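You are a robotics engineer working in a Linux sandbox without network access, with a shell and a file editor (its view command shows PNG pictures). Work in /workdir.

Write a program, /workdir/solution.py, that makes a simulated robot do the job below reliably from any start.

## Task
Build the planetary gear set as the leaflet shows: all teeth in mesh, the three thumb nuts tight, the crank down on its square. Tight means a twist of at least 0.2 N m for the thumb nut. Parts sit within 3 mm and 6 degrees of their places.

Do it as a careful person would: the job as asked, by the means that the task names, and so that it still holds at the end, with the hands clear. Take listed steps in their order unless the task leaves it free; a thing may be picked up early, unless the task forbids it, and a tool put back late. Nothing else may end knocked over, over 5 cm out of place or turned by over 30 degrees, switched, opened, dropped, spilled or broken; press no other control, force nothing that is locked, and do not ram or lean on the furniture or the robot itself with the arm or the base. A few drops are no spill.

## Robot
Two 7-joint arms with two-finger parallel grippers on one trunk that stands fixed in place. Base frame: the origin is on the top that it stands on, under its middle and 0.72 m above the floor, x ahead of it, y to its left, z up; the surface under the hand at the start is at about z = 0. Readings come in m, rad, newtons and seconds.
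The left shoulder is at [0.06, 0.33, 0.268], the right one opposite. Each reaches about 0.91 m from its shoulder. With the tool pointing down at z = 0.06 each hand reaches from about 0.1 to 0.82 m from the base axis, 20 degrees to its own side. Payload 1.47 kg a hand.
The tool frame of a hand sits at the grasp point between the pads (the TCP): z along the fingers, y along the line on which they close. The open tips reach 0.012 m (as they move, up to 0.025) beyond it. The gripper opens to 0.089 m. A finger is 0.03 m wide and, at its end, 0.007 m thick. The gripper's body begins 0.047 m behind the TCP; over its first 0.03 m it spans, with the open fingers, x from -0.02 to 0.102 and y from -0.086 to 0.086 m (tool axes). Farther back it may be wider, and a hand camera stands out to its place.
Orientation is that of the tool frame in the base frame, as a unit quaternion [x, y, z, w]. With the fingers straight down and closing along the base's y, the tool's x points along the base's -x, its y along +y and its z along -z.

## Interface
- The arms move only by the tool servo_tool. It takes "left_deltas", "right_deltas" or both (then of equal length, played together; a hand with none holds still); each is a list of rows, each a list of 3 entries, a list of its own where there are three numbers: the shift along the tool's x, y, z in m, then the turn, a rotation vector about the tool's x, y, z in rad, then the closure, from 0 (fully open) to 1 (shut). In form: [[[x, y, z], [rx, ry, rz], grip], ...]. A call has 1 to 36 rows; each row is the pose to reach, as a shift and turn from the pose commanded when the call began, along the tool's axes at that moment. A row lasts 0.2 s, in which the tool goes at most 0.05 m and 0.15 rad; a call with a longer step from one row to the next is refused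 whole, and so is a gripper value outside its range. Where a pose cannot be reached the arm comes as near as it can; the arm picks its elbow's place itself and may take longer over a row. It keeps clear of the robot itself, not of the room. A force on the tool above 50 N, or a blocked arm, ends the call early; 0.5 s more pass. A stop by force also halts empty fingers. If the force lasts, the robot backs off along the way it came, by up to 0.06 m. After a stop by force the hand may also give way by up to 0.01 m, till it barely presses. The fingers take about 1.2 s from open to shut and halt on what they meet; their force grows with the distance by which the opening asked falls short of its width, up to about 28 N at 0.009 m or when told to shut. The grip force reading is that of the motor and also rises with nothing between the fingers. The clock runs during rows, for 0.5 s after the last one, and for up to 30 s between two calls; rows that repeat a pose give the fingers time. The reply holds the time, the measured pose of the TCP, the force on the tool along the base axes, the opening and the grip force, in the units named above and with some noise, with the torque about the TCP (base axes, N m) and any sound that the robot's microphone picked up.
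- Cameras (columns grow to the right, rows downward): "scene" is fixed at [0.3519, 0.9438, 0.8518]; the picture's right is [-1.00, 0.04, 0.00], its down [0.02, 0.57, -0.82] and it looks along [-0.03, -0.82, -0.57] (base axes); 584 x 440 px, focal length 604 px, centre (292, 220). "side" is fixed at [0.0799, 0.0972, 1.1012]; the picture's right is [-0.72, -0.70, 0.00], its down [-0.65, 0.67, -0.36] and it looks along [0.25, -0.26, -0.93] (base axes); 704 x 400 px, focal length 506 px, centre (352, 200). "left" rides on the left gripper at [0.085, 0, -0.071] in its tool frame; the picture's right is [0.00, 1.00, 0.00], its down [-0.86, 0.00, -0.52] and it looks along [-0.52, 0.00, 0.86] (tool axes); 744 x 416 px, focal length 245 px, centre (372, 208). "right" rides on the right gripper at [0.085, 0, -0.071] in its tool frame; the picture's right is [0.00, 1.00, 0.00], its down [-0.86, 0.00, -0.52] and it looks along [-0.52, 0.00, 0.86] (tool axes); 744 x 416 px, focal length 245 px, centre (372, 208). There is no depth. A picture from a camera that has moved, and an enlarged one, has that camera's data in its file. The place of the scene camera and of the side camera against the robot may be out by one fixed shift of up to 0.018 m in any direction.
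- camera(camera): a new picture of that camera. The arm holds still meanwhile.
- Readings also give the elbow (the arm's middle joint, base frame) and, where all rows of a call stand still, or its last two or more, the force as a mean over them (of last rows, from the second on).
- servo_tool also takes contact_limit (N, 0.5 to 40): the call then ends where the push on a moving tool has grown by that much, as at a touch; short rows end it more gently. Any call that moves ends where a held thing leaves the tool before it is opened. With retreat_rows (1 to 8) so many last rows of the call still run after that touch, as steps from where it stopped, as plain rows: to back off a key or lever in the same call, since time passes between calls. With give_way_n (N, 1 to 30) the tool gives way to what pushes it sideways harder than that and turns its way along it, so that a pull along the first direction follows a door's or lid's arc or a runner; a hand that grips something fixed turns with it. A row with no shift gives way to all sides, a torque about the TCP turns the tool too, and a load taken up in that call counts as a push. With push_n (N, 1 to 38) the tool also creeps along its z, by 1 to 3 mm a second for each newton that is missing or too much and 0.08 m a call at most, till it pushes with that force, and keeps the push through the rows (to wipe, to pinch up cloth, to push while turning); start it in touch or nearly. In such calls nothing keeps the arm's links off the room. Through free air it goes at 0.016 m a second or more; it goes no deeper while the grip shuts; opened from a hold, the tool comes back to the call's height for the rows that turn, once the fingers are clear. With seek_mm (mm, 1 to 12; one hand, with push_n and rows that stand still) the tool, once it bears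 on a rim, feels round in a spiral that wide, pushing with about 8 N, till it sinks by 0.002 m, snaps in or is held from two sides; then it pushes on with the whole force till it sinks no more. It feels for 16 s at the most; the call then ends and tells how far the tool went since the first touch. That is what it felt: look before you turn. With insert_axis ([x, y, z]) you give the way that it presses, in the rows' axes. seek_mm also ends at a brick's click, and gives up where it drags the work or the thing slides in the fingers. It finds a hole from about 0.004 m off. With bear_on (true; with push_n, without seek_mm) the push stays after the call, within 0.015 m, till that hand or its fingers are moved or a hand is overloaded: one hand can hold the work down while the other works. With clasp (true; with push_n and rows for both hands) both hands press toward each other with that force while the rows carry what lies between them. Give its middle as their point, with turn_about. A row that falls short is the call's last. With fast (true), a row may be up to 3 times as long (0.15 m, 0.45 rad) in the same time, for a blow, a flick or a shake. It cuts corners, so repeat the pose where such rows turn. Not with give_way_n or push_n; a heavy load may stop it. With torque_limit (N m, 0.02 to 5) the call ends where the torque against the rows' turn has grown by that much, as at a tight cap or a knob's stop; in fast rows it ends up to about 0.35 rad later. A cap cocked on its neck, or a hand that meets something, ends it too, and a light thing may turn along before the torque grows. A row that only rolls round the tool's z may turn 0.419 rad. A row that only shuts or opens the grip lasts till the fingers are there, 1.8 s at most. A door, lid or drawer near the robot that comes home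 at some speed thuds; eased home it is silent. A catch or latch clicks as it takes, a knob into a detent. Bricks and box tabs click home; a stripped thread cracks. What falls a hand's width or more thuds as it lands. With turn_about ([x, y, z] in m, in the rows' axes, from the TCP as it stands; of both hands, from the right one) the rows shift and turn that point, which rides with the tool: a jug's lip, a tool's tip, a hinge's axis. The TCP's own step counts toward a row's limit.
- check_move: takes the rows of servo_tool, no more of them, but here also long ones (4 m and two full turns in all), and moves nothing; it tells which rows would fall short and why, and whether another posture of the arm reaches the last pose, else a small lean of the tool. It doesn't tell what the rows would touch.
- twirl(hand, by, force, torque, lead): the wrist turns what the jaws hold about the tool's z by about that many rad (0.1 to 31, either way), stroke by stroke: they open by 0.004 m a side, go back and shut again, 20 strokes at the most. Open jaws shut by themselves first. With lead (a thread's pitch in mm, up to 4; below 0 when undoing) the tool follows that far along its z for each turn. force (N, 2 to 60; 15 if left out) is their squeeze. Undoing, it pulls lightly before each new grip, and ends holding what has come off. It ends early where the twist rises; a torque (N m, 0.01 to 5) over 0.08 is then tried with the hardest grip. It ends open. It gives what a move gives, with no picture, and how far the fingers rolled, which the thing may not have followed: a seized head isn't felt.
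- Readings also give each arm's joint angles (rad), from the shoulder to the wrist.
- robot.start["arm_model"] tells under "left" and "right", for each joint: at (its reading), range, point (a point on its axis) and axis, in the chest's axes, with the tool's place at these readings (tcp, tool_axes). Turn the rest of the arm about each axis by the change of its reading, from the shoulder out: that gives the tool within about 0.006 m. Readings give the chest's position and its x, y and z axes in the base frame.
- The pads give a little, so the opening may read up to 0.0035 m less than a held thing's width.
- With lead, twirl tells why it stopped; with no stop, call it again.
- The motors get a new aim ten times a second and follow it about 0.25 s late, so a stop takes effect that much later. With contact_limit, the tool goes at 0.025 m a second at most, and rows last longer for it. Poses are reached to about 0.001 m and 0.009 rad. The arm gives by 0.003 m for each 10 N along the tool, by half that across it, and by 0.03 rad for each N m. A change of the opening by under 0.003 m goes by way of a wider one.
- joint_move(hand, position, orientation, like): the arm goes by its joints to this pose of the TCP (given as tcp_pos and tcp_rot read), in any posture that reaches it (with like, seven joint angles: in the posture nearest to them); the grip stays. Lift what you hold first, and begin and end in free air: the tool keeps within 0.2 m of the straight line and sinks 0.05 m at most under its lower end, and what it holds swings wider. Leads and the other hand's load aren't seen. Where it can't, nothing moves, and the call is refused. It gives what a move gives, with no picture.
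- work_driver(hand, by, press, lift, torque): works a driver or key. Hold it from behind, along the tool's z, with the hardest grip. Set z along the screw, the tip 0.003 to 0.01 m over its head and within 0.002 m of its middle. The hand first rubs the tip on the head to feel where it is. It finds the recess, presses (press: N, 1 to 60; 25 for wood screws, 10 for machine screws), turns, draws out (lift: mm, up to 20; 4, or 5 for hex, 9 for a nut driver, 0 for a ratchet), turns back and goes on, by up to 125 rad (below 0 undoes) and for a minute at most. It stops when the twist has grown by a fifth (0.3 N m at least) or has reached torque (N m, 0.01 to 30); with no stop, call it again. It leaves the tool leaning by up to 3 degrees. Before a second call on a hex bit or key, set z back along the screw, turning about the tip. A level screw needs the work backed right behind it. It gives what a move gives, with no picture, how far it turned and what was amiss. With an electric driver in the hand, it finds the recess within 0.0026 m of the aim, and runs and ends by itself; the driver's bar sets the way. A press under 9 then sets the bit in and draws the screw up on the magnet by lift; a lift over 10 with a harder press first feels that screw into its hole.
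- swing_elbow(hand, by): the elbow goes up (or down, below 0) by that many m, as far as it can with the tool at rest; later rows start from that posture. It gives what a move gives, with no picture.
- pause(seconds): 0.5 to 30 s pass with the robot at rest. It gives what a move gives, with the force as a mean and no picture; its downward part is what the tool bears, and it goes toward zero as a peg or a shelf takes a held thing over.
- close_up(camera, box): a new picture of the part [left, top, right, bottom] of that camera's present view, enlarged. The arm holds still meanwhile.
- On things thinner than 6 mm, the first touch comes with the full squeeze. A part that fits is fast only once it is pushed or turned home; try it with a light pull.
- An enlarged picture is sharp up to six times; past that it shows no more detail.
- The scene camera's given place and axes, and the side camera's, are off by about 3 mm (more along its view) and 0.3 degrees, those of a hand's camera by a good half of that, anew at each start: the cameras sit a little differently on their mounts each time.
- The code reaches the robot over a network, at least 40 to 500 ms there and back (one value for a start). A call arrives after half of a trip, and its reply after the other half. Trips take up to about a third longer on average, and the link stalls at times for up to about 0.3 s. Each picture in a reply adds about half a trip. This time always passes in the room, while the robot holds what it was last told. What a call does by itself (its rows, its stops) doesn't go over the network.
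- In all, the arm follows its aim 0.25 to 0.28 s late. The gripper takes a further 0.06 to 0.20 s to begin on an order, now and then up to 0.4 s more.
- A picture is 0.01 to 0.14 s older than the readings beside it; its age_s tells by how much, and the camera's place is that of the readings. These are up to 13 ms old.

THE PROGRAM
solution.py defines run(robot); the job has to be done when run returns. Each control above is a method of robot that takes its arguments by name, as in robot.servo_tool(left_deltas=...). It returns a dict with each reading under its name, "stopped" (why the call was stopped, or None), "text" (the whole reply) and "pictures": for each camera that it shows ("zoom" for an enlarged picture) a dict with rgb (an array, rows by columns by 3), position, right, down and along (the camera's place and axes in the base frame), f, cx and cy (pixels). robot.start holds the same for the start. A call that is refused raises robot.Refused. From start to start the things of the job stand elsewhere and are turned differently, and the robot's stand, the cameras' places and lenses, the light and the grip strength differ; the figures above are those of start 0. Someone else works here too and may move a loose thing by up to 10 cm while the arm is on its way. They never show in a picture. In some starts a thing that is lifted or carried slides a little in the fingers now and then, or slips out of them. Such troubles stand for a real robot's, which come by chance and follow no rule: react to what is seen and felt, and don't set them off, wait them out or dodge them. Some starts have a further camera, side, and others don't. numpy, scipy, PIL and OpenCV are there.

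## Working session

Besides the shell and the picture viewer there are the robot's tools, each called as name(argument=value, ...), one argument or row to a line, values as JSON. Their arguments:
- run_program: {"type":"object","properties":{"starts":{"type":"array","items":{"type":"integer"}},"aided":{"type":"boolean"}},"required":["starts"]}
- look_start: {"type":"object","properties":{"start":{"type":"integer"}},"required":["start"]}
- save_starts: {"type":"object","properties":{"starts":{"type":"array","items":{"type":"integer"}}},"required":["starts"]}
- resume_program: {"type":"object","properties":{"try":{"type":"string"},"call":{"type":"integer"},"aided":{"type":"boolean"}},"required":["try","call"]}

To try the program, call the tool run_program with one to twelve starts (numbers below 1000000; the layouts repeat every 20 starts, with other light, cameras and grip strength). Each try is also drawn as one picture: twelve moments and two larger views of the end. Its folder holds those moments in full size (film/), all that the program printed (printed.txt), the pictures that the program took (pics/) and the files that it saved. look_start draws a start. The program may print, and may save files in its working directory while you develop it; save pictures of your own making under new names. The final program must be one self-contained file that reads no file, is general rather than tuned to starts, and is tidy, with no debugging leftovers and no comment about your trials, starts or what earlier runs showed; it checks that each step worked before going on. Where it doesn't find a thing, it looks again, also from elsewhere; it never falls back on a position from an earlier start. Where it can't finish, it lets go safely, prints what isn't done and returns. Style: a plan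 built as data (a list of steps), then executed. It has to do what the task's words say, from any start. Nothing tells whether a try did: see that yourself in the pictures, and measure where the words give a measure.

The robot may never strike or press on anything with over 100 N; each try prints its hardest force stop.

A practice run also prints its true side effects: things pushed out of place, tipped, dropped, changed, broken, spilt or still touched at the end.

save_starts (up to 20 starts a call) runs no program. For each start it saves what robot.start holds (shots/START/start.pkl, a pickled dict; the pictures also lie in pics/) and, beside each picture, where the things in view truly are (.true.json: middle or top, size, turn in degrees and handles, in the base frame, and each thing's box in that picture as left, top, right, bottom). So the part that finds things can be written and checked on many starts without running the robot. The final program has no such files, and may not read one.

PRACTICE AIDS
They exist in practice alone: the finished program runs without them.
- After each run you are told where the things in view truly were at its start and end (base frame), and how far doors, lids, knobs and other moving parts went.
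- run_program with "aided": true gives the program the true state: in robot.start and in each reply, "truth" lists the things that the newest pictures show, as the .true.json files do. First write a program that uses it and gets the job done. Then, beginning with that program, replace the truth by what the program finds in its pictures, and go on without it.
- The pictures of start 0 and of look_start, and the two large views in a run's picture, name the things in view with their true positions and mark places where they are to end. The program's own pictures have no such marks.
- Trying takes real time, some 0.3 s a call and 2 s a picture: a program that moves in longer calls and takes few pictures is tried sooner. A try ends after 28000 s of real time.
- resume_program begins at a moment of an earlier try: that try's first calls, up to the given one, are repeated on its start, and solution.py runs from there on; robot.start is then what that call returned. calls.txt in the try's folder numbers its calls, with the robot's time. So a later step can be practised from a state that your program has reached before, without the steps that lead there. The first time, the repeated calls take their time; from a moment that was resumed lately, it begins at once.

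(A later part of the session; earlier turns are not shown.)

```bash
cd /workdir && cat src/a_head.py src/f_hand.py src/g_plan.py
```

```text
"""Builds the planetary gear set: bushes, sun, planets, ring, bridge, thumb nuts, crank."""
from contextlib import suppress
from copy import copy
from dataclasses import dataclass, replace
from functools import cached_property
from itertools import islice, product, takewhile

import cv2
import numpy as np
from scipy.spatial.transform import Rotation

MM = 1e-3
TAU = 2 * np.pi
UP = np.array([0.0, 0.0, 1.0])


class Trouble(Exception):
    """A step went wrong; it may be tried again."""


def require(stopped):
    """Makes a trouble of a move that ended early."""
    if stopped:
        raise Trouble(stopped)


# ---------------------------------------------------------------- poses

def turn(vector):
    return Rotation.from_rotvec(vector).as_matrix()


def turn_vector(matrix):
    return Rotation.from_matrix(matrix).as_rotvec()


def pose(place=(0, 0, 0), rotation=None, yaw=0.0):
    out = np.eye(4)
    out[:3, :3] = turn([0, 0, yaw]) if rotation is None else rotation
    out[:3, 3] = place
    return out


def inverse(t):
    return pose(-t[:3, :3].T @ t[:3, 3], t[:3, :3].T)


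def apply(t, points):
    return np.asarray(points) @ t[:3, :3].T + t[:3, 3]


def shifted(t, by):
    return pose(t[:3, 3] + by, t[:3, :3])


def backed(t, by):
    """The pose moved along its own z."""
    return t @ pose(UP * by)


def nudged(t, step):
    """The pose moved by a shift and a turn along its own axes."""
    return t @ pose(step[:3], turn(step[3:]))


def yaw_of(t):
    return float(np.arctan2(t[1, 0] - t[0, 1], t[0, 0] + t[1, 1]))


def tilt_of(t):
    return float(np.arccos(np.clip(t[2, 2], -1, 1)))


def wrap(angle, period=TAU):
    return (angle + period / 2) % period - period / 2


def heading(angle):
    return np.array([np.cos(angle), np.sin(angle), 0.0])


def length(vector):
    return float(np.linalg.norm(vector))


def apart(a, b):
    """Level distance between two poses."""
    return length(a[:2, 3] - b[:2, 3])


LOG, ELBOW = open("log.txt", "w"), open("elbow.txt", "w")  #DEV
np.set_printoptions(precision=2, suppress=True, linewidth=200)  #DEV
def note(*a): print(*[round(float(x), 3) if isinstance(x, (float, np.floating)) else x for x in a], file=LOG, flush=True)  #DEV
def six(t): return np.r_[t[:3, 3] * 1000, np.degrees(turn_vector(t[:3, :3] @ turn(-UP * yaw_of(t)))[:2]), np.degrees(yaw_of(t))]  #DEV
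# ---------------------------------------------------------------- the hands
# A hand's pose is its tool frame turned so that z points up: the camera then sits at -x, the jaws close along y.

FLIP = pose(rotation=np.diag([-1.0, 1.0, -1.0]))
CAMERA = FLIP @ pose([0.085, 0, -0.070], np.array([[0, 1, 0], [-0.855, 0, -0.518], [-0.518, 0, 0.855]]).T)
FULL_OPENING, FINGER_WIDTH = 0.089, 0.03
ROW_SHIFT, ROW_TURN, MOST_ROWS = 0.047, 0.138, 36
WRIST, NEAREST, FARTHEST, ROLL_MARGIN, MOST_SWAY = 0.25, 0.19, 0.71, 0.4, 0.6


def tip_depth(opening):
    """How far the finger tips reach below the TCP: the jaws swing on parallel links."""
    return float(np.sqrt(0.055 ** 2 - (opening / 2 - 0.009) ** 2) - 0.0296)


def finger_shape(opening):
    """What of the gripper can come between the camera and the work."""
    shape, face, tip = Shape(3), opening / 2 / MM - 0.5, -tip_depth(opening) / MM - 1
    for side in (-1, 1):
        def slab(half, thick):
            return box(-half, half, *sorted((side * face, side * (face + thick))))
        shape.solid(slab(9.5, 8), slab(16, 9), tip, tip + 13)
        shape.solid(slab(16, 11), slab(17, 17), tip + 13, tip + 45)
        shape.solid(slab(19, 25), box(-22, 22, *sorted((side * 10, side * 72))), tip + 42, 80)
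    return shape.solid(box(-23, 23, -55, 55), box(-40, 40, -55, 55), 42, 150)


def hand_balls(opening):
    """Spheres (x, y, z, radius) that cover the fingers, the gripper, the camera and the wrist."""
    tip, face, balls = -tip_depth(opening), opening / 2, []
    for side in (-1, 1):
        balls += [(x, side * (face + 0.004), tip + 0.004, 0.004) for x in (-0.012, -0.004, 0.004, 0.012)]
        balls += [(x, side * (face + 0.006), tip + z, 0.006) for x in (-0.01, 0, 0.01) for z in (0.016, 0.028)]
        balls += [(x, side * (face + 0.013), tip + 0.05, 0.013) for x in (-0.006, 0.006)]
        balls += [(0, side * (face / 2 + 0.04), 0.062, 0.018), (0, side * 0.03, 0.1, 0.038)]
    balls += [(-0.085, 0, 0.075, 0.024), (-0.062, 0, 0.11, 0.016)]
    balls += [(0, 0, z, 0.047) for z in (0.13, 0.17, 0.21, 0.25, 0.29)] + [(0.076, 0, WRIST, 0.05)]
    return np.array(balls)


def pad_points(opening):
    """For each pad, points on its face that are well within its rim."""
    grid = list(product(np.linspace(-0.011, 0.011, 9), np.linspace(0.004, 0.019, 6) - tip_depth(opening)))
    return [np.array([(x, side * opening / 2, z) for x, z in grid]) for side in (-1, 1)]


def lowest(place, balls):
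    return (apply(place, balls[:, :3])[:, 2] - balls[:, 3]).min()


def line(start, goal, step=ROW_SHIFT, swivel=ROW_TURN):
    """Evenly spaced poses from after the start up to the goal."""
    change = inverse(start) @ goal
    motion = np.r_[change[:3, 3], turn_vector(change[:3, :3])]
    n = int(np.ceil(max(1, length(motion[:3]) / step, length(motion[3:]) / swivel)))
    return [nudged(start, motion * k / n) for k in range(1, n + 1)]


class Hand:
    """One arm with its gripper and camera, and the part that it holds."""

    def __init__(self, robot, name):
        self.robot, self.name, self.reply = robot, name, robot.start
        self.shoulder = np.array(robot.start["arm_model"][name]["point"][0][:2]) + robot.start["chest position"][:2]
        self.side = 1 if name == "left" else -1
        self.mount, self.plate = np.zeros(6), None
        self.closure, self.parked = 0.0, False
        self.load, self.grip = None, None

    def reading(self, name):
        return self.reply[f"{self.name}_{name}"]

    @property
    def now(self):
        return pose(self.reading("tcp_pos"), Rotation.from_quat(self.reading("tcp_rot")).as_matrix()) @ FLIP

    @property
    def opening(self):
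        return self.reading("opening")

    def holds(self):
        """Whether the jaws are shut on something as wide as the part's grip."""
        return self.closure == 1 and -0.005 < self.opening - self.grip.shut < 0.003

    def balls(self):
        """Spheres that cover the hand and what it holds."""
        if self.load is None:
            return hand_balls(self.opening)
        points = apply(self.load.place, self.load.kind.shape.vertices[::7])
        return np.vstack([hand_balls(self.opening), np.c_[points, np.zeros(len(points))]])

    def polar(self, place):
        """The wrist's reach and bearing from the shoulder, the height, the roll (within 0 to TAU) and the lean."""
        out = place[:2, 3] + WRIST * place[:2, 2] - self.shoulder
        bearing, yaw = np.arctan2(out[1], out[0]), yaw_of(place)
        lean = turn_vector(turn(-UP * yaw) @ place[:3, :3])[:2]
        return np.array([length(out), bearing, place[2, 3], (yaw - bearing) % TAU, *lean])

    def from_polar(self, reach, bearing, z, roll, lean_x=0.0, lean_y=0.0):
        rotation = turn(UP * (roll + bearing)) @ turn([lean_x, lean_y, 0])
        return pose([*(self.shoulder + reach * heading(bearing)[:2] - WRIST * rotation[:2, 2]), z], rotation)

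    def roll_to(self, place):
        return abs(self.polar(place)[3] - self.polar(self.now)[3])

    def sway(self, place):
        """How far the hand leans out of the arm's upright plane. The elbow follows that lean, and sinks."""
        return abs(place[:3, 2] @ heading(self.polar(place)[1] + TAU / 4))

    def strain(self, place):
        """Zero for an easy pose, about one at the edge of what the arm can do, infinite beyond."""
        (reach, _, _, roll), sway = self.polar(place)[:4], self.sway(place) / MOST_SWAY
        twist = abs(roll - np.pi) / (np.pi - ROLL_MARGIN)
        if not NEAREST <= reach <= FARTHEST or max(twist, sway) > 1:
            return np.inf
        return max(0.0, (0.27 - reach) / 0.08, (reach - 0.63) / 0.08) + twist ** 4 + sway ** 4

    def rows_to(self, places):
        back, rows, last = inverse(self.now @ FLIP), [], np.zeros(3)
        for place in places:
            step = back @ place @ FLIP
            short = turn_vector(step[:3, :3])
            last = min(short, short * (1 - TAU / max(length(short), 1e-9)), key=lambda vector: length(vector - last))
            rows.append([step[:3, 3].tolist(), last.tolist(), self.closure])
        return rows

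    def can_follow(self, places):
        rows = self.rows_to(places[::-1][::1 + len(places) // MOST_ROWS][::-1])
        try:
            verdict = self.robot.check_move(**{f"{self.name}_deltas": rows})["text"]
        except self.robot.Refused as refusal:
            verdict = str(refusal)
        if "every row is in reach" not in verdict: note("      check:", len(rows), verdict[:60], "...", verdict[verdict.find("("):][:200])  #DEV
        return "every row is in reach" in verdict

    def servo(self, rows, **options):
        return self.call(self.robot.servo_tool, **{f"{self.name}_deltas": rows}, **options)

    def call(self, control, **arguments):
        """Works one of the robot's controls; returns why it stopped, or None."""
        try:
            self.reply = control(**arguments)
        except self.robot.Refused as refusal:
            raise Trouble(f"the robot refused: {refusal}") from None
        if self.reply["stopped"] and "as much as was asked" not in self.reply["stopped"]: note("      stop:", self.reply["stopped"][:250], six(self.now), self.reading("force"), self.opening)  #DEV
        ELBOW.write(f"{self.reply['clock']} {self.name} {self.sway(self.now):.3f} {np.degrees(tilt_of(self.now)):.1f} {self.now[2, 3]:.3f} {self.polar(self.now)[0]:.3f} {' '.join(map(str, self.reading('elbow')))} {' '.join(map(str, self.reading('joint angles')))}\n"); ELBOW.flush()  #DEV
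        if "leant" in self.reply["text"]: note("      LEANT", self.reply["text"][self.reply["text"].find("leant") - 20:][:200], self.reading("elbow"))  #DEV
        return self.reply["stopped"]

    def follow(self, places, **options):
        """Runs through the poses; returns why it stopped, or None."""
        while places:
            places = [step for a, b in zip([self.now, *places], places) for step in line(a, b, 0.049, 0.145)]
            count = min([MOST_ROWS, *(k for k, row in enumerate(self.rows_to(places)) if length(row[1]) > 2.8)])
            some, places = places[:count], places[count:]
            stopped = self.servo(self.rows_to(some), **options)
            if stopped:
                return stopped
            miss = inverse(self.now) @ some[-1]
            if length(miss[:3, 3]) > 0.012 or length(turn_vector(miss[:3, :3])) > 0.05:
                note("      fell short", six(miss), self.reading("joint angles"), self.reply["text"][:300])  #DEV
                return "the arm fell short"
        return None

    def go(self, goal, step=ROW_SHIFT, **options):
        return self.follow(line(self.now, goal, step), **options)

    def unwind(self, goal):
        """Goes by the joints, into a posture with the elbow up and no twist in the arm."""
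        tool, bearing = goal @ FLIP, self.polar(goal)[1]
        return self.call(self.robot.joint_move, hand=self.name, position=tool[:3, 3].tolist(),
                         orientation=Rotation.from_matrix(tool[:3, :3]).as_quat().tolist(),
                         like=[-self.side * float(bearing), 0.0, 0.0, 1.8, 0.0, 1.4, 0.0])

    def settle(self, goal, point, tolerance):
        """Corrects the pose till that point of the hand is, seen from above, close enough to where the goal has it."""
        for _ in range(4):
            if length((apply(self.now, point) - apply(goal, point)) * [1, 1, 0.4]) < tolerance or self.go(goal):
                break

    def aim_jaws(self, opening):
        """The jaws go to this opening during the next move."""
        self.closure = float(np.clip(1 - opening / FULL_OPENING, 0, 1))

    def set_jaws(self, opening):
        self.aim_jaws(opening)
        self.servo([[[0, 0, 0], [0, 0, 0], self.closure]])

    def swing(self, polars):
        """Poses along straight lines in polar coordinates."""
        places = []
        for a, b in zip(polars, polars[1:]):
            rough = [self.from_polar(*polar) for polar in np.linspace(a, b, 5)]
            rows = 4 * max(len(line(p, q, ROW_SHIFT / 8, ROW_TURN / 8)) for p, q in zip(rough, rough[1:])) // 8 + 1
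            places += [self.from_polar(*polar) for polar in np.linspace(a, b, rows + 1)[1:]]
        return places

    def routes(self, goal, height):
        """Ways to the goal at no less than that height: direct, upright before the shoulder, aslant, or higher up."""
        a, b = self.polar(self.now), self.polar(goal)
        wrist = np.pi + self.side * self.reading("joint angles")[6]
        a[3] = wrist + wrap(a[3] - wrist)
        for extra in (0.0, 0.06, 0.2):
            first, last = (np.r_[end[:2], max(end[2], height + extra), end[3:]] for end in (a, b))
            rise, sink = [a] * bool(first[2] > a[2] + MM), [b] * bool(last[2] > b[2] + MM)
            yield self.swing([*rise, first, last, *sink])
            for reach, slant in ((0.5, 0), (0.38, 0), (0.38, 0.25)):
                by = [np.r_[min(reach, max(0.3, end[0])), np.clip(end[1], -1, 1), end[2:4], 0, 0] for end in (first, last)]
                yield self.swing([*rise, first + slant * (by[0] - first), *by, last, *sink])

    def look(self, points=None):
        """A picture of the whole view, or enlarged around these points."""
        if points is None:
            picture = self.robot.camera(camera=self.name)["pictures"][self.name]
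        else:
            whole = self.robot.start["pictures"][self.name]
            size = np.array(whole["rgb"].shape[1::-1], float)
            pixels = np.clip(View(whole).project(points, self.now @ CAMERA)[0], 0, size)
            low, high = pixels.min(0) - 10, pixels.max(0) + 10
            half = size * np.clip(((high - low) / size).max(), 1 / 6, 0.99) / 2
            middle = np.clip((low + high) / 2, half, size - half)
            window = [round(float(edge), 1) for edge in (*(middle - half), *(middle + half))]
            picture = self.robot.close_up(camera=self.name, box=window)["pictures"]["zoom"]
        return View(picture, self.mount, [(finger_shape(self.opening), self.now)])


# ---------------------------------------------------------------- the plan

STUDS = tuple(tuple(spun((STUD_CIRCLE, 0), k * TAU / 3)) for k in range(3))
PLATE_TOP, GEAR_SEAT, GEAR_TOP, PIN_TOP, BUSH_END = 10, 13, 31, 42, 46
NUT_SEAT, THREAD_TOP, SQUARE_FOOT, STUD_TOP, SQUARE_TOP = 52, 57.2, 63, 67, 79


def yaws(built, kind):
    return [(np.arctan2(thing.place[1, 3], thing.place[0, 3]), yaw_of(thing.place)) for thing in built if thing.kind is kind]


def any_way(built, at):
    return 0.0, 0.0


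def into_sun(built, at):
    """The turn, and its period, at which a planet's teeth fall into the sun's gaps."""
    return 2 * np.arctan2(at[1], at[0]) - yaws(built, SUN)[0][1] + TAU / 24, TAU / 12


def over_planets(built, at):
    """The turn at which the ring's teeth fall into the gaps of all planets."""
    wanted = [way + wrap(yaw - way, TAU / 12) / 3 + TAU / 72 for way, yaw in yaws(built, PLANET)]
    spread = wrap(np.array(wanted) - wanted[0], TAU / 36)
    return wanted[0] + (spread.min() + spread.max()) / 2, TAU / 36


def over_studs(built, at):
    return 0.0, TAU / 3


def on_square(built, at):
    return yaws(built, SUN)[0][1], TAU / 4


@dataclass(frozen=True)
class Step:
    """What to do with which part: where on the plate, and at which heights its underside enters and ends.

    Play is how far aside of its place the part may be seen to lie after the step. All in mm.
    """
    name: str
    action: str
    kind: Kind
    at: tuple
    entry: float
    seat: float
    turned: object = any_way
    play: float = 2.8

    def place(self, yaw=0.0):
        return pose(np.r_[self.at, self.seat] * MM, yaw=yaw)


PLAN = [
    Step("bush on the middle pin", "fit", BUSH, (0, 0), PIN_TOP, PLATE_TOP),
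    *(Step(f"bush on stud {k + 1}", "fit", BUSH, at, STUD_TOP, PLATE_TOP) for k, at in enumerate(STUDS)),
    Step("sun gear on the middle bush", "fit", SUN, (0, 0), BUSH_END, GEAR_SEAT),
    *(Step(f"planet gear {k + 1} in mesh", "fit", PLANET, at, BUSH_END, GEAR_SEAT, into_sun) for k, at in enumerate(STUDS)),
    Step("ring gear in mesh", "fit", RING, (0, 0), GEAR_TOP, PLATE_TOP, over_planets, play=4.5),
    Step("ring gear in the middle", "centre", RING, (0, 0), GEAR_TOP, PLATE_TOP, play=2.4),
    Step("bridge on the studs", "fit", BRIDGE, (0, 0), STUD_TOP, BUSH_END, over_studs),
    *(step for k, at in enumerate(STUDS) for step in (
        Step(f"thumb nut on stud {k + 1}", "fit", NUT, at, STUD_TOP, THREAD_TOP),
        Step(f"thumb nut {k + 1} tight", "tighten", NUT, at, THREAD_TOP, NUT_SEAT))),
    Step("crank down on the square", "fit", CRANK, (0, 0), SQUARE_TOP, SQUARE_FOOT, on_square),
]
```

```bash
cd /workdir && cat src/h_bench.py src/i_arms.py
```

```text
# ---------------------------------------------------------------- what stands where

KIT_WIDTH, KIT_DEPTH = 0.52, 0.34


class Bench:
    """All that is known of the things on the bench. Built things are kept in the plate's frame."""

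    def __init__(self, hands):
        self.hands = hands
        self.plate, self.leaflets, self.views = None, [], []
        self.loose, self.built, self.mirages, self.vacated = [], [], [], []
        self.disturbed = False

    def plate_for(self, hand):
        return self.plate if hand.plate is None else hand.plate

    def work(self, hand, *without):
        """(shape, pose) of the parts that are built in."""
        return [(thing.kind.shape, self.plate_for(hand) @ thing.place) for thing in self.built if thing not in without]

    def fixtures(self):
        """(shape, pose) of what stands on the bench and is no part of the job."""
        feet = [(ARM_FOOT, pose([*hand.shoulder, 0])) for hand in self.hands]
        return [(POST, pose()), *feet, *((LEAFLET, place) for place in self.leaflets)]

    def bodies(self, hand, *without):
        """(shape, pose) of all that stands on the bench."""
        bodies = self.fixtures() + [(SHOULDER, pose([*other.shoulder, 0])) for other in self.hands if other is not hand]
        if self.plate is not None and PLATE not in without:
            bodies.append((PLATE.shape, self.plate_for(hand)))
        bodies += [(thing.kind.shape, thing.place) for thing in self.loose if thing not in without]
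        return bodies + self.work(hand, *without)

    def room(self, hand, places, balls, *without):
        """By how much the spheres keep clear of everything, and of the next work places, beyond each thing's berth."""
        points = np.vstack([apply(place, balls[:, :3]) for place in places])
        radii = np.tile(balls[:, 3], len(places))
        fences = [] if self.plate is None else [(FENCE, pose(self.plate[:3, 3]))]
        return min((shape.gap(apply(inverse(place), points)) - radii).min() - shape.berth
                   for shape, place in self.bodies(hand, *without) + fences)

    def of_the_kit(self, thing):
        """Whether a part of the kit can lie there."""
        ahead, aside, _ = thing.middle - self.plate[:3, 3]
        afloat = thing.corners[:, 2].min() > 0.04 and np.hypot(ahead, aside) > 0.1
        buried = any(shape.gap(apply(inverse(place), thing.middle[None]))[0] < 0.004 for shape, place in self.fixtures())
        return abs(aside) < KIT_WIDTH and ahead < KIT_DEPTH and not afloat and not buried

    def on_the_mat(self, thing):
        """Whether the thing, seen from above, is clear of the plate."""
        ground = apply(inverse(self.plate), thing.corners) * [1, 1, 0] + UP * 4 * MM
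        return self.of_the_kit(thing) and PLATE.shape.gap(ground).min() > 0

    def without_leaflets(self, view):
        """The leaflets' pictures show parts too."""
        return view.behind((LEAFLET, place) for place in self.leaflets)

    def trust(self, thing, reach=0.018):
        """Less than one where such a part has been looked or reached for in vain."""
        return 0.6 ** sum(mirage.kind is thing.kind and mirage.near(thing, reach) for mirage in self.mirages)

    def spot(self, hand, view, kinds, fallen=False):
        """The things that seem to rest on the mat in this view."""
        found = spot(self.without_leaflets(view).behind(self.work(hand)), kinds, fallen)
        return [replace(thing, merit=thing.merit * self.trust(thing)) for thing in found]

    def hunt(self, hand, views, kind):
        """Rough poses for a part that none of the known things accounts for."""
        plate = self.plate_for(hand)
        known = [Thing(PLATE, plate), *(Thing(thing.kind, plate @ thing.place) for thing in self.built)]
        known += [thing for thing in self.loose if thing.merit > SURE]
        return list(filter(self.of_the_kit, hunt([self.without_leaflets(view) for view in views], kind, known)))

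    def locate(self, hand, views, kind):
        """Fits a part that may lie anyhow to views from several sides, and takes it into stock."""
        others = self.bodies(hand, *(thing for thing in self.loose if thing.merit <= SURE))

        def fitted(places):
            return best_fit(refit(views, kind.shape, place, others, (5, *FINE), ADRIFT) for place in places)

        if guesses := self.hunt(hand, views, kind)[:8]:
            place, _ = fitted(guess.place for guess in guesses)
            place, fit = fitted(place @ spin for spin in next(kind.rests(False)))
            note("   located", kind.name, six(place), np.degrees(tilt_of(place)), fit.support, fit.count, guesses[0].merit)  #DEV
            thing = Thing(kind, place)
            if fit.support > 0.3 and fit.support * fit.count > 110 and self.of_the_kit(thing):
                self.take_stock([replace(thing, merit=(fit.support + 0.1) * max(0.5, self.trust(thing)))])

    def wanted(self, kind):
        return kind.count - sum(thing.kind is kind for thing in self.built)

    def lacking(self):
        """The kinds of which a part is missing or in doubt."""
        sure = [thing.kind for thing in self.loose if thing.merit > SURE]
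        return [kind for kind in PARTS if sure.count(kind) < self.wanted(kind)]

    def take_stock(self, found):
        """Keeps the best of the loose things known so far and of those found."""
        found = [thing for thing in distinct(self.loose + found) if thing.merit > 0.2]
        self.loose = []
        for kind in PARTS:
            self.loose += [thing for thing in found if thing.kind is kind][:self.wanted(kind)]
        note("   stock", six(self.plate), *map(six, self.leaflets), [kind.name for kind in self.lacking()])  #DEV
        for thing in found: note("      ", "+" if thing in self.loose else "-", thing.kind.name, six(thing.place), thing.merit)  #DEV

    def free_spots(self, hand, radius):
        """Places in easy reach where the mat was seen bare and nothing is known to stand, the nearest first."""
        def reach(place):
            return hand.polar(pose(place))[0]

        disc = np.array([heading(angle) * radius * share for angle in np.arange(12) * TAU / 12 for share in (0.3, 0.65, 1)])
        grid = product(np.arange(-0.2, 0.13, 0.02), np.arange(-0.38, 0.37, 0.02))
        spots = [self.plate[:3, 3] * [1, 1, 0] + (x, y, 0) for x, y in grid]
        spots = np.array([place for place in spots if 0.26 < reach(place) < 0.68 and place[0] > 0.2
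                          and all(length(place - thing.middle) > thing.kind.shape.radius for thing in self.loose)])
        bare = np.zeros((len(spots), len(disc)), bool)
        for view in self.views:
            pixels = view.project(spots[:, None] + disc)[0]
            bare |= view.inside(pixels) & (sample(colour_masks(view)["mat"].astype(np.float32), pixels) > 0.5)
        spots = sorted(spots[bare.all(1)], key=lambda place: length(place - self.plate[:3, 3]) + abs(reach(place) - 0.45))
        ball = np.array([[0, 0, 0.005, radius]])
        return [place for place in spots + self.vacated if self.room(hand, [pose(place)], ball) > 0]


# ---------------------------------------------------------------- getting about and looking

CRUISE, HIGH = 0.09, 0.35
LOOKOUTS = (
    [("right", 0.37, y, HIGH, -TAU / 4) for y in (-0.44, -0.18, 0.1)]
    + [("left", 0.37, y, HIGH, TAU / 4) for y in (0.25, -0.12)],
    [("right", x, y, 0.22, TAU / 2)
     for x, y in ((0.3, 0.12), (0.3, -0.1), (0.32, -0.33), (0.3, -0.55), (0.5, -0.45), (0.5, 0.05))],
)


class Arms:
    """Moves one hand at a time about the bench, and looks with it."""

    def __init__(self, robot):
        self.robot = robot
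        self.hands = {name: Hand(robot, name) for name in ("left", "right")}
        self.bench = Bench(list(self.hands.values()))
        self.active = self.hands["right"]

    def way(self, hand, goal, then=(), height=CRUISE):
        """A clear route to the goal that the arm can follow, and the poses after it too; or None."""
        balls = hand.balls()
        sag = max(place[2, 3] - lowest(place, balls) for place in (hand.now, goal))
        needed = min(0.003, self.bench.room(hand, [hand.now], balls), max(0.0, self.bench.room(hand, [goal], balls))) - MM
        clear = (route for route in hand.routes(goal, height + sag)
                 if max(map(hand.sway, route)) < MOST_SWAY + 0.05 and self.bench.room(hand, route, balls) > needed)
        return next((route for route in islice(clear, 4) if hand.can_follow([*route, *then])), None)

    def reach(self, hand, goal, then=(), height=CRUISE):
        """Goes to the goal if there is a way; returns whether there was."""
        route = self.way(hand, goal, then, height)
        if route:
            require(hand.follow(route))
        return bool(route)

    def travel(self, hand, goal, height=CRUISE):
        if not self.reach(hand, goal, height=height):
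            self.rise(hand)
            if not self.reach(hand, goal, height=height):
                raise Trouble("there is no clear way")

    def way_up(self, hand, by):
        """The pose that much higher, along the fingers or straight up, whichever way has more room."""
        def room(goal):
            places = line(hand.now, goal, length((goal - hand.now)[:3, 3]) / 5.5)
            return sum(min(0.01, self.bench.room(hand, [place], hand.balls())) for place in places)

        return max(backed(hand.now, by / max(hand.now[2, 2], 0.7)), shifted(hand.now, UP * by), key=room)

    def rise(self, hand):
        """Draws the hand up out of the work and brings it to an easy pose in front of its shoulder."""
        if hand.now[2, 3] < 0.14:
            hand.go(self.way_up(hand, 0.15 - hand.now[2, 3]), 0.01, contact_limit=20)
        low, high = (hand.from_polar(0.38, -0.3 * hand.side, z, np.pi) for z in (0.2, HIGH))
        route = self.way(hand, low if hand.load else high)
        if not route or hand.follow(route):
            hand.go(shifted(hand.now, UP * (HIGH - hand.now[2, 3])), contact_limit=20)
        if hand.now[2, 3] > HIGH - 0.03:
            note("   unwind from", hand.reading("joint angles"))  #DEV
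            with suppress(Trouble):
                hand.unwind(high)
            note("            to", hand.reading("joint angles"), six(hand.now))  #DEV

    def park(self, hand):
        if not hand.parked:
            if hand.now[2, 3] < HIGH - 0.05:
                self.rise(hand)
            self.travel(hand, hand.from_polar(0.47, 1.3 * hand.side, HIGH + 0.03, np.pi - hand.side), HIGH - 0.03)
            hand.parked = True

    def take_turn(self, hand):
        """Puts the other hand aside and brings this one in over the bench."""
        for other in self.hands.values():
            if other is not hand:
                self.park(other)
        self.active = hand
        if hand.parked:
            hand.parked = False
            self.travel(hand, hand.from_polar(0.36, -0.2 * hand.side, HIGH, np.pi), HIGH - 0.03)

    def employ(self, hand):
        self.take_turn(hand)
        if hand.plate is None:
            self.calibrate(hand)

    def employ_at(self, point):
        hand = min(self.hands.values(), key=lambda hand: abs(hand.polar(pose(point))[0] - 0.45) + 0.1 * hand.parked)
        self.employ(hand)
        return hand

    def look_out(self, lookouts):
        """Yields the hand and its picture for each of these places that can be reached."""
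        for name, x, y, z, yaw in lookouts:
            hand = self.hands[name]
            self.take_turn(hand)
            if self.reach(hand, pose([x, y, z], yaw=yaw), height=z - 0.03):
                yield hand, hand.look()

    def survey(self):
        """Looks over the bench, then closer and from elsewhere, till the plate and all loose parts are found."""
        bench, found = self.bench, []
        bench.views, bench.loose = [], []
        for lookouts in LOOKOUTS:
            looks = list(self.look_out(lookouts))
            bench.views += [view for _, view in looks]
            bench.leaflets = bench.leaflets or find_leaflets(bench.views)
            found += [thing for hand, view in looks for thing in bench.spot(hand, view, (PLATE, *PARTS))]
            if bench.plate is None:
                plates = (thing.place for thing in distinct(found) if thing.kind is PLATE and thing.merit > SURE)
                bench.plate = next(plates, None)
            if bench.plate is not None:
                bench.take_stock(list(filter(bench.on_the_mat, found)))
                self.search()
                if not bench.lacking():
                    break
        if bench.plate is None:
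            raise Trouble("the plate was not found")

    def search(self):
        """Looks closely at the plate and at patches that may be a missing part, lying on or against other things."""
        bench = self.bench
        if bench.lacking():
            self.examine(bench.plate[:3, 3])
        for kind in bench.lacking():
            guesses = distinct(bench.hunt(self.active, bench.views, kind), 0.06)
            for guess in sorted(guesses, key=lambda guess: -guess.merit * bench.trust(guess, 0.07))[:3]:
                if kind in bench.lacking():
                    note("   guess", kind.name, six(guess.place), guess.merit)  #DEV
                    self.examine(guess.middle)
                    bench.mirages += [guess] * (kind in bench.lacking())

    def examine(self, point):
        hand = self.employ_at(point)
        if len(views := list(self.look_round(hand, point))) > 1:
            for kind in self.bench.lacking():
                self.bench.locate(hand, views, kind)

    def look_round(self, hand, point):
        """Pictures of what is around that point from three sides, the hand a little nearer the plate."""
        point = point * [1, 1, 0]
        over = point + np.clip(self.bench.plate[:3, 3] - point, -0.05, 0.05)
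        bearing, roll = hand.polar(pose(over))[1], hand.polar(hand.now)[3]
        hand.aim_jaws(FULL_OPENING)
        for side in sorted((1.2, np.pi, TAU - 1.2), reverse=bool(roll > np.pi)):
            if self.reach(hand, pose([*over[:2], 0.16], yaw=bearing + side)):
                yield hand.look(point + PLATE.shape.vertices)

    def calibrate(self, hand):
        """Learns where this hand's camera sits and where it finds the plate."""
        plate = self.bench.plate
        views, others = list(self.look_round(hand, plate[:3, 3])), self.bench.bodies(hand, PLATE)

        def moved(values):
            return nudged(plate, np.r_[values[6:8], 0, 0, 0, values[8]])

        def scene(values):
            return [(view, nudged(view.stated, values[:6]), PLATE.shape, moved(values), others) for view in views]

        fit = fit_edges(scene, [2 * MM] * 3 + [0.004] * 3 + [5 * MM] * 2 + [0.03], (12, 9, 6, 4, 2.5, 1.5, 1, 0.7))
        note("calibrate", hand.name, fit.values * 1000, fit.support, fit.count)  #DEV
        if fit.support < 0.4:
            self.bench.plate = self.bench.plate if self.bench.built else None
            raise Trouble("the plate could not be measured")
        hand.mount, hand.plate = fit.values[:6], moved(fit.values)
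        self.bench.plate = hand.plate

    def check_plate(self, hand, view):
        """Measures the plate anew, as this hand finds it in its present posture."""
        others = self.bench.bodies(hand, PLATE) + ([(hand.load.kind.shape, hand.now @ hand.load.place)] if hand.load else [])
        place, fit = refit([view], PLATE.shape, hand.plate, others, sigma=[1.5 * MM] * 3 + [0, 0, 0.01])
        note("   plate", fit.values * 1000, fit.support, fit.count, six(place))  #DEV
        if fit.support > 0.4:
            hand.plate = place
```

```bash
cd /workdir && cat src/j_pick.py
```

```text
# ---------------------------------------------------------------- picking up and setting down

PINCH, RELEASE, LEAST_SLACK = 0.007, 0.013, 6
LEANS = (-0.6, -0.35, 0.35, 0.6, 0.75, 0.9, 1.05)
HELD = (4 * MM, 0.7 * MM, 4 * MM, 0.03, 0.15, 0.06)


def pinch_point(width):
    """The point between the pads, in the hand's frame, that is brought to a part's grip."""
    return UP * (PINCH - tip_depth(width))


def overhang(lean):
    """How far the corners of the finger tips reach below the pinch point."""
    return PINCH * max(0.0, np.cos(lean)) + FINGER_WIDTH / 2 * abs(np.sin(lean))


def grasps(thing, grip, lean):
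    """Poses of the hand that pinch the thing with about level jaws, leaning by that much about their line."""
    ground = thing.corners[:, 2].min()
    for frame in thing.place @ np.array(grip.frames):
        if not thing.upright:
            frame = frame @ pose(yaw=np.clip(wrap(np.arctan2(frame[2, 1], frame[2, 0]), np.pi), -grip.swivel, grip.swivel))
        if (slope := abs(frame[2, 1])) < 0.31:
            skew = lean - np.arctan2(-frame[2, 0], frame[2, 2])
            pinch = frame @ pose(UP * overhang(skew), turn([0, skew, 0]))
            rise = max(0.0, ground + 2 * MM + overhang(lean) + slope * (grip.wide / 2 + 0.007) - pinch[2, 3])
            yield shifted(pinch, UP * rise) @ pose(-pinch_point(grip.shut))


def ways_to_grip(thing):
    """The grips and leans to try, the plainest first."""
    grips = thing.kind.grips
    if thing.upright:
        yield grips[:1], (0.0,)
        yield grips[:1], LEANS
    yield grips, (0.0, *LEANS)
    yield [replace(grip, slack=LEAST_SLACK) for grip in grips], (0.0, *LEANS)


def nearest_grasp(thing, grip, wanted, lean):
    """The grasp on the thing that is much like the wanted one, or None."""
    def change(grasp):
        step = inverse(wanted) @ grasp
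        return length(step[:3, 3]) + 0.05 * length(turn_vector(step[:3, :3]))

    return min((grasp for grasp in grasps(thing, grip, lean) if change(grasp) < 0.025), key=change, default=None)


def lays(load, grip):
    """Ways to put the load on the mat at the origin, the more upright the cheaper: (cost, pose of the hand)."""
    found, balls = [], hand_balls(grip.shut)
    for lean in np.arange(-18, 23) * 0.05:
        hand = pose(rotation=turn([0, lean, 0]))
        held = Thing(load.kind, hand @ load.place)
        hand = shifted(hand, -np.r_[held.middle[:2], held.corners[:, 2].min()])
        rest, fall = load.kind.nearest_rest(held.place)
        if fall < (0.3 if rest < 1 else 0.5) and lowest(hand, balls) > MM:
            found.append((4 * rest + 8 * fall + lean ** 2, hand))
    return sorted(found, key=lambda lay: lay[0])


def hold_cost(thing, grip, grasp):
    """How slight the hold is, and how far from upright it leaves the thing; infinite if it can't be taken."""
    shut, shape, on_thing = hand_balls(grip.shut + 3 * MM), thing.kind.shape, inverse(thing.place) @ grasp
    hold = min((shape.gap(apply(on_thing, pad)) < 0.7 * MM).sum() for pad in pad_points(grip.shut))
    if hold < 2 or lowest(grasp, shut) < 0 or (shape.gap(apply(on_thing, shut[:, :3])) - shut[:, 3]).min() < -MM:
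        return np.inf
    if thing.upright:
        return 3 / hold + 3 * tilt_of(grasp)
    lay_costs = [cost for cost, _ in lays(Thing(thing.kind, inverse(on_thing)), grip)]
    return 3 / hold + tilt_of(grasp) + min(lay_costs, default=np.inf)


def best_holds(thing):
    """A few good grasps on the thing, wherever it may be: (cost, grip, grasp)."""
    grips = thing.kind.grips
    if thing.upright:
        return [(0.0, grips[0], grasp) for grasp in grasps(thing, grips[0], 0)][::1 + len(grips[0].frames) // 6]
    holds = [(hold_cost(thing, grip, grasp), grip, grasp)
             for grip, lean in product(grips, LEANS) for grasp in grasps(thing, grip, lean)]
    return sorted(holds, key=lambda hold: hold[0])[:10]


def at_rest(thing):
    """The thing as it will lie on the mat once it is let go."""
    def unlike(rest):
        change = rest - thing.place
        return length(change[:3, 2]) + (0.3 * length(change[:3, 0]) if thing.kind.period else 0)

    rest = min((rest for rests in thing.kind.rests(True) for rest in rests), key=unlike)
    return Thing(thing.kind, shifted(rest, (thing.middle - Thing(thing.kind, rest).middle) * [1, 1, 0]), 1.0)


class Handler(Arms):
    """Picks loose parts up and sets them down."""

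    def __init__(self, robot):
        super().__init__(robot)
        self.tried = []

    def repeats(self, hand, place):
        """How often, in this step, the hand has set out for much the same pose."""
        return sum(other is hand and apart(place, tried) < 0.025 and np.allclose(place, tried, atol=0.3)
                   for other, tried in self.tried)

    def access_cost(self, hand, thing, grip, grasp):
        """How hard the grasp is for this arm, and how tight the room for its fingers; infinite if it can't be done."""
        cost, repeats = hand.strain(grasp) + hand.strain(backed(grasp, 0.08)), self.repeats(hand, grasp)
        if cost == np.inf or repeats > 1:
            return np.inf
        way_in = [backed(grasp, by) for by in (0, 0.015, 0.035, 0.06, 0.09)]
        room = self.bench.room(hand, way_in, hand_balls(grip.wide), thing)
        if room <= 0 or self.bench.room(hand, [grasp], hand_balls(grip.shut), thing) < -MM:
            return np.inf
        return cost + 2 * max(0.0, 1 - room / 0.015) + 2 * repeats

    def choices(self, hand, thing, grips, leans):
        """The grasps that this hand can take, best first: (cost, grip, grasp)."""
        found = []
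        for grip, lean in product(grips, leans):
            for grasp in grasps(thing, grip, lean):
                cost = self.access_cost(hand, thing, grip, grasp)
                if cost < np.inf and (cost := cost + hold_cost(thing, grip, grasp)) < np.inf:
                    found.append((cost, grip, grasp))
        return sorted(found, key=lambda choice: choice[0])

    def approach(self, thing):
        """Brings a hand over the thing, if one can get there; returns the grasp that it is to take."""
        for grips, leans in ways_to_grip(thing):
            offers = [(hand, choices) for hand in self.hands.values()
                      if (choices := self.choices(hand, thing, grips, leans))]
            for hand, choices in sorted(offers, key=lambda offer: offer[1][0][0] + 0.7 * offer[0].parked):
                self.employ(hand)
                for _, grip, grasp in choices[:40]:
                    hover = backed(grasp, max(0.06, CRUISE + 0.015 - grasp[2, 3]) / max(0.8, grasp[2, 2]))
                    hand.aim_jaws(grip.wide if any(leans) else FULL_OPENING)
                    if route := self.way(hand, hover, line(hover, grasp)):
                        note("   approach", hand.name, six(grasp), _, grip.width, grip.slack, [k for k, g in enumerate(thing.kind.grips) if g.frames is grip.frames])  #DEV
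                        self.tried.append((hand, grasp))
                        hand.grip = grip
                        require(hand.follow(route))
                        return grasp
        return None

    def sight(self, hand, thing):
        """Finds the thing anew from above: where it was, or else where it has been moved to."""
        view, others = hand.look(), self.bench.bodies(hand, thing)
        seen = [new for new in self.bench.spot(hand, view, [thing.kind], self.bench.disturbed)
                if self.bench.on_the_mat(new) and not any(new.near(old) for old in self.bench.loose if old is not thing)]
        place, fit = best_fit(refit([view], thing.kind.shape, start.place, others, (5, *FINE))
                              for start in (thing, *seen) if start.near(thing, 0.03))
        note("   seen", six(place), fit.support, [(six(new.place)[[0, 1, 3, 4]].round(), round(new.merit, 2)) for new in seen])  #DEV
        moved = [new for new in seen if new.merit > SURE and new.near(thing, 0.2)]
        if fit.support < 0.35 and not moved:
            raise Trouble(f"the {thing.kind.name} is no longer there")
        thing.place = moved[0].place if moved and fit.support < 0.45 else place

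    def close_in(self, hand, thing, grasp):
        """Lowers the open jaws round the thing, looking on the way; returns the grasp, or None if it has moved."""
        lean = hand.polar(grasp)[5]
        self.sight(hand, thing)
        if (grasp := nearest_grasp(thing, hand.grip, grasp, lean)) is None:
            return None
        hand.set_jaws(hand.grip.wide)
        require(hand.go(backed(grasp, 0.03), 5 * MM, contact_limit=5))
        view, others = hand.look(thing.corners), self.bench.bodies(hand, thing)
        place, fit = refit([view], thing.kind.shape, thing.place, others, (4, 2.5, 1.5, 1, 0.6))
        note("   close", six(place), fit.values * 1000, fit.support, fit.count)  #DEV
        if fit.support < 0.4:
            return None
        thing.place = place
        if (grasp := nearest_grasp(thing, hand.grip, grasp, lean)) is not None:
            require(hand.go(grasp, 4 * MM, contact_limit=5))
            hand.settle(grasp, pinch_point(hand.grip.shut), 0.6 * MM)
        return grasp

    def pick(self, thing):
        """Lifts the thing with one of the hands; returns whether any could get at it."""
        self.bench.mirages.append(thing)
        for _ in range(4):
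            if (grasp := self.approach(thing)) is None:
                return False
            if (grasp := self.close_in(self.active, thing, grasp)) is not None:
                break
        else:
            raise Trouble(f"the {thing.kind.name} can't be made out")
        hand = self.active
        hand.set_jaws(0)
        note("   gripped", six(inverse(grasp) @ hand.now), hand.opening * 1000, hand.reading("force"), hand.reading("grip_force"))  #DEV
        if not hand.holds():
            raise Trouble(f"the jaws missed the {thing.kind.name}")
        hand.load = Thing(thing.kind, inverse(hand.now) @ thing.place)
        hand.load.place[1, 3] = (inverse(grasp) @ thing.place)[1, 3]
        self.bench.loose.remove(thing)
        self.bench.mirages.remove(thing)
        self.bench.vacated = [thing.middle * [1, 1, 0]]
        require(hand.go(self.way_up(hand, 0.04), 5 * MM, contact_limit=15))
        return True

    def shoves(self, hand, thing):
        """Strokes (start, end) of the shut fingers that push the thing along between its neighbours, the best first."""
        balls, body, found = hand_balls(0), np.c_[thing.corners + UP * 4 * MM, np.zeros(len(thing.corners))][::5], []
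        over = thing.middle * [1, 1, 0] + UP * (thing.corners[:, 2].min() + 4 * MM + tip_depth(0))
        for way, side, aside in product(np.arange(24) * TAU / 24, range(4), (-0.012, 0, 0.012)):
            ahead = heading(way)
            behind = ((thing.corners - thing.middle) @ ahead).min() - (0.012 if side % 2 else 0.018)
            start = pose(over + ahead * behind + heading(way + TAU / 4) * aside, yaw=way + side * TAU / 4)
            if hand.strain(start) < np.inf:
                path = [backed(start, 0.03), *(shifted(start, ahead * by) for by in np.arange(0, 0.046, 0.005))]
                clear = list(takewhile(lambda place: self.bench.room(hand, [place], balls, thing) > -MM, path))
                if len(clear) > 5:
                    squeeze = -min(0.0, self.bench.room(hand, line(pose(), pose(ahead * 0.02), 0.005), body, thing))
                    found.append((4 * squeeze + abs(aside) / 2 - apart(start, clear[-1]), start, clear[-1]))
        return [(start, end) for _, start, end in sorted(found, key=lambda stroke: stroke[0])]

    def shove(self, thing):
        """Pushes a part that can't be gripped where it lies gently towards open ground."""
        hand = self.employ_at(thing.middle)
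        hand.set_jaws(0)
        for start, end in self.shoves(hand, thing)[:20]:
            hover = shifted(start, UP * CRUISE)
            if self.reach(hand, hover, [start, end]):
                require(hand.go(start, 5 * MM, contact_limit=4))
                hand.go(end, 4 * MM, contact_limit=4)
                note("   shoved", six(start), six(end), six(hand.now))  #DEV
                require(hand.follow([shifted(hand.now, (start - end)[:3, 3] / 10), shifted(hand.now, UP * CRUISE)]))
                return

    def measure(self, hand):
        """Finds how the load sits in the hand; it may have slid between the pads."""
        load, now = hand.load, hand.now
        if not hand.holds():
            raise Trouble(f"the {load.kind.name} has slipped out")
        view = hand.look(apply(now, load.corners))

        def trial(x=0.0, z=0.0, pitch=0.0, yaw=0.0):
            return refit([view], load.kind.shape, now @ load.place, (), (*FINE, 0.5, 0.4), HELD,
                         backed(now, pinch_point(hand.opening)[2]), [x, 0, z, 0, pitch, yaw])

        place, fit = trial()
        if fit.support < 0.66:
            note("   in hand?", fit.values[:3] * 1000, np.degrees(fit.values[3:]), fit.support, fit.count)  #DEV
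            slides = (0, -5 * MM, 5 * MM)
            starts = [*product(slides, slides, (0, -0.15, 0.15)), *((0, 0, 0, yaw) for yaw in (-0.3, -0.15, 0.15, 0.3))]
            place, fit = best_fit(trial(*start) for start in starts)
        note("   in hand", fit.values[:3] * 1000, np.degrees(fit.values[3:]), fit.support, fit.count)  #DEV
        if fit.support > 0.4:
            load.place = inverse(now) @ place

    def let_go(self, hand):
        """Opens the jaws a little and draws them back."""
        hand.set_jaws(hand.grip.shut + RELEASE)
        hand.load = None
        require(hand.go(backed(hand.now, 0.04), 0.015))

    def landings(self, hand):
        """Poses of the hand with its load on a free spot, best first. The part is to be easy to take up again."""
        load, balls, found, spots = hand.load, hand_balls(hand.opening + RELEASE), [], []
        for berth in (0.045, 0.02, 0.002):
            free = self.bench.free_spots(hand, load.kind.shape.radius + berth)
            spots += free[:-1:1 + len(free) // 6] + free[-1:]
        ways = lays(load, hand.grip)
        for lay_cost, lay in ways[:5:2] + sorted(ways, key=lambda way: tilt_of(way[1]))[:1]:
            laid = at_rest(Thing(load.kind, lay @ load.place))
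            holds = best_holds(laid)
            for (rank, place), k in product(enumerate(spots), range(12)):
                site = pose(place, yaw=k * TAU / 12)
                goal = site @ lay
                cost = lay_cost + 2 * hand.strain(goal) + 0.1 * rank + 0.1 * hand.roll_to(goal)
                if cost < np.inf and self.bench.room(hand, [goal, backed(goal, 0.04)], balls) > 0.003:
                    again = [hold + self.access_cost(hand, laid, grip, site @ grasp) for hold, grip, grasp in holds]
                    found.append((cost + min([20, *again]) + 2 * self.repeats(hand, goal), goal))
        return [goal for _, goal in sorted(found, key=lambda landing: landing[0])]

    def set_down(self, hand):
        """Puts the load on the mat, as upright as it can."""
        self.measure(hand)
        for goal in self.landings(hand)[:30]:
            hover = shifted(goal, UP * 0.07)
            if self.reach(hand, hover, line(hover, goal)):
                break
        else:
            raise Trouble(f"there is no room to set the {hand.load.kind.name} down")
        self.tried.append((hand, goal))
        hand.go(shifted(goal, -UP * 6 * MM), 3 * MM, contact_limit=3)
        place = hand.now @ hand.load.place
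        note("   set down", six(place), six(hand.now), (hand.now[2, 3] - goal[2, 3]) * 1000, hand.opening * 1000)  #DEV
        if not hand.holds() or hand.now[2, 3] - goal[2, 3] > 0.012:
            raise Trouble(f"the {hand.load.kind.name} did not come down on the mat")
        self.bench.loose.append(at_rest(Thing(hand.load.kind, place)))
        self.let_go(hand)
        self.rise(hand)
```

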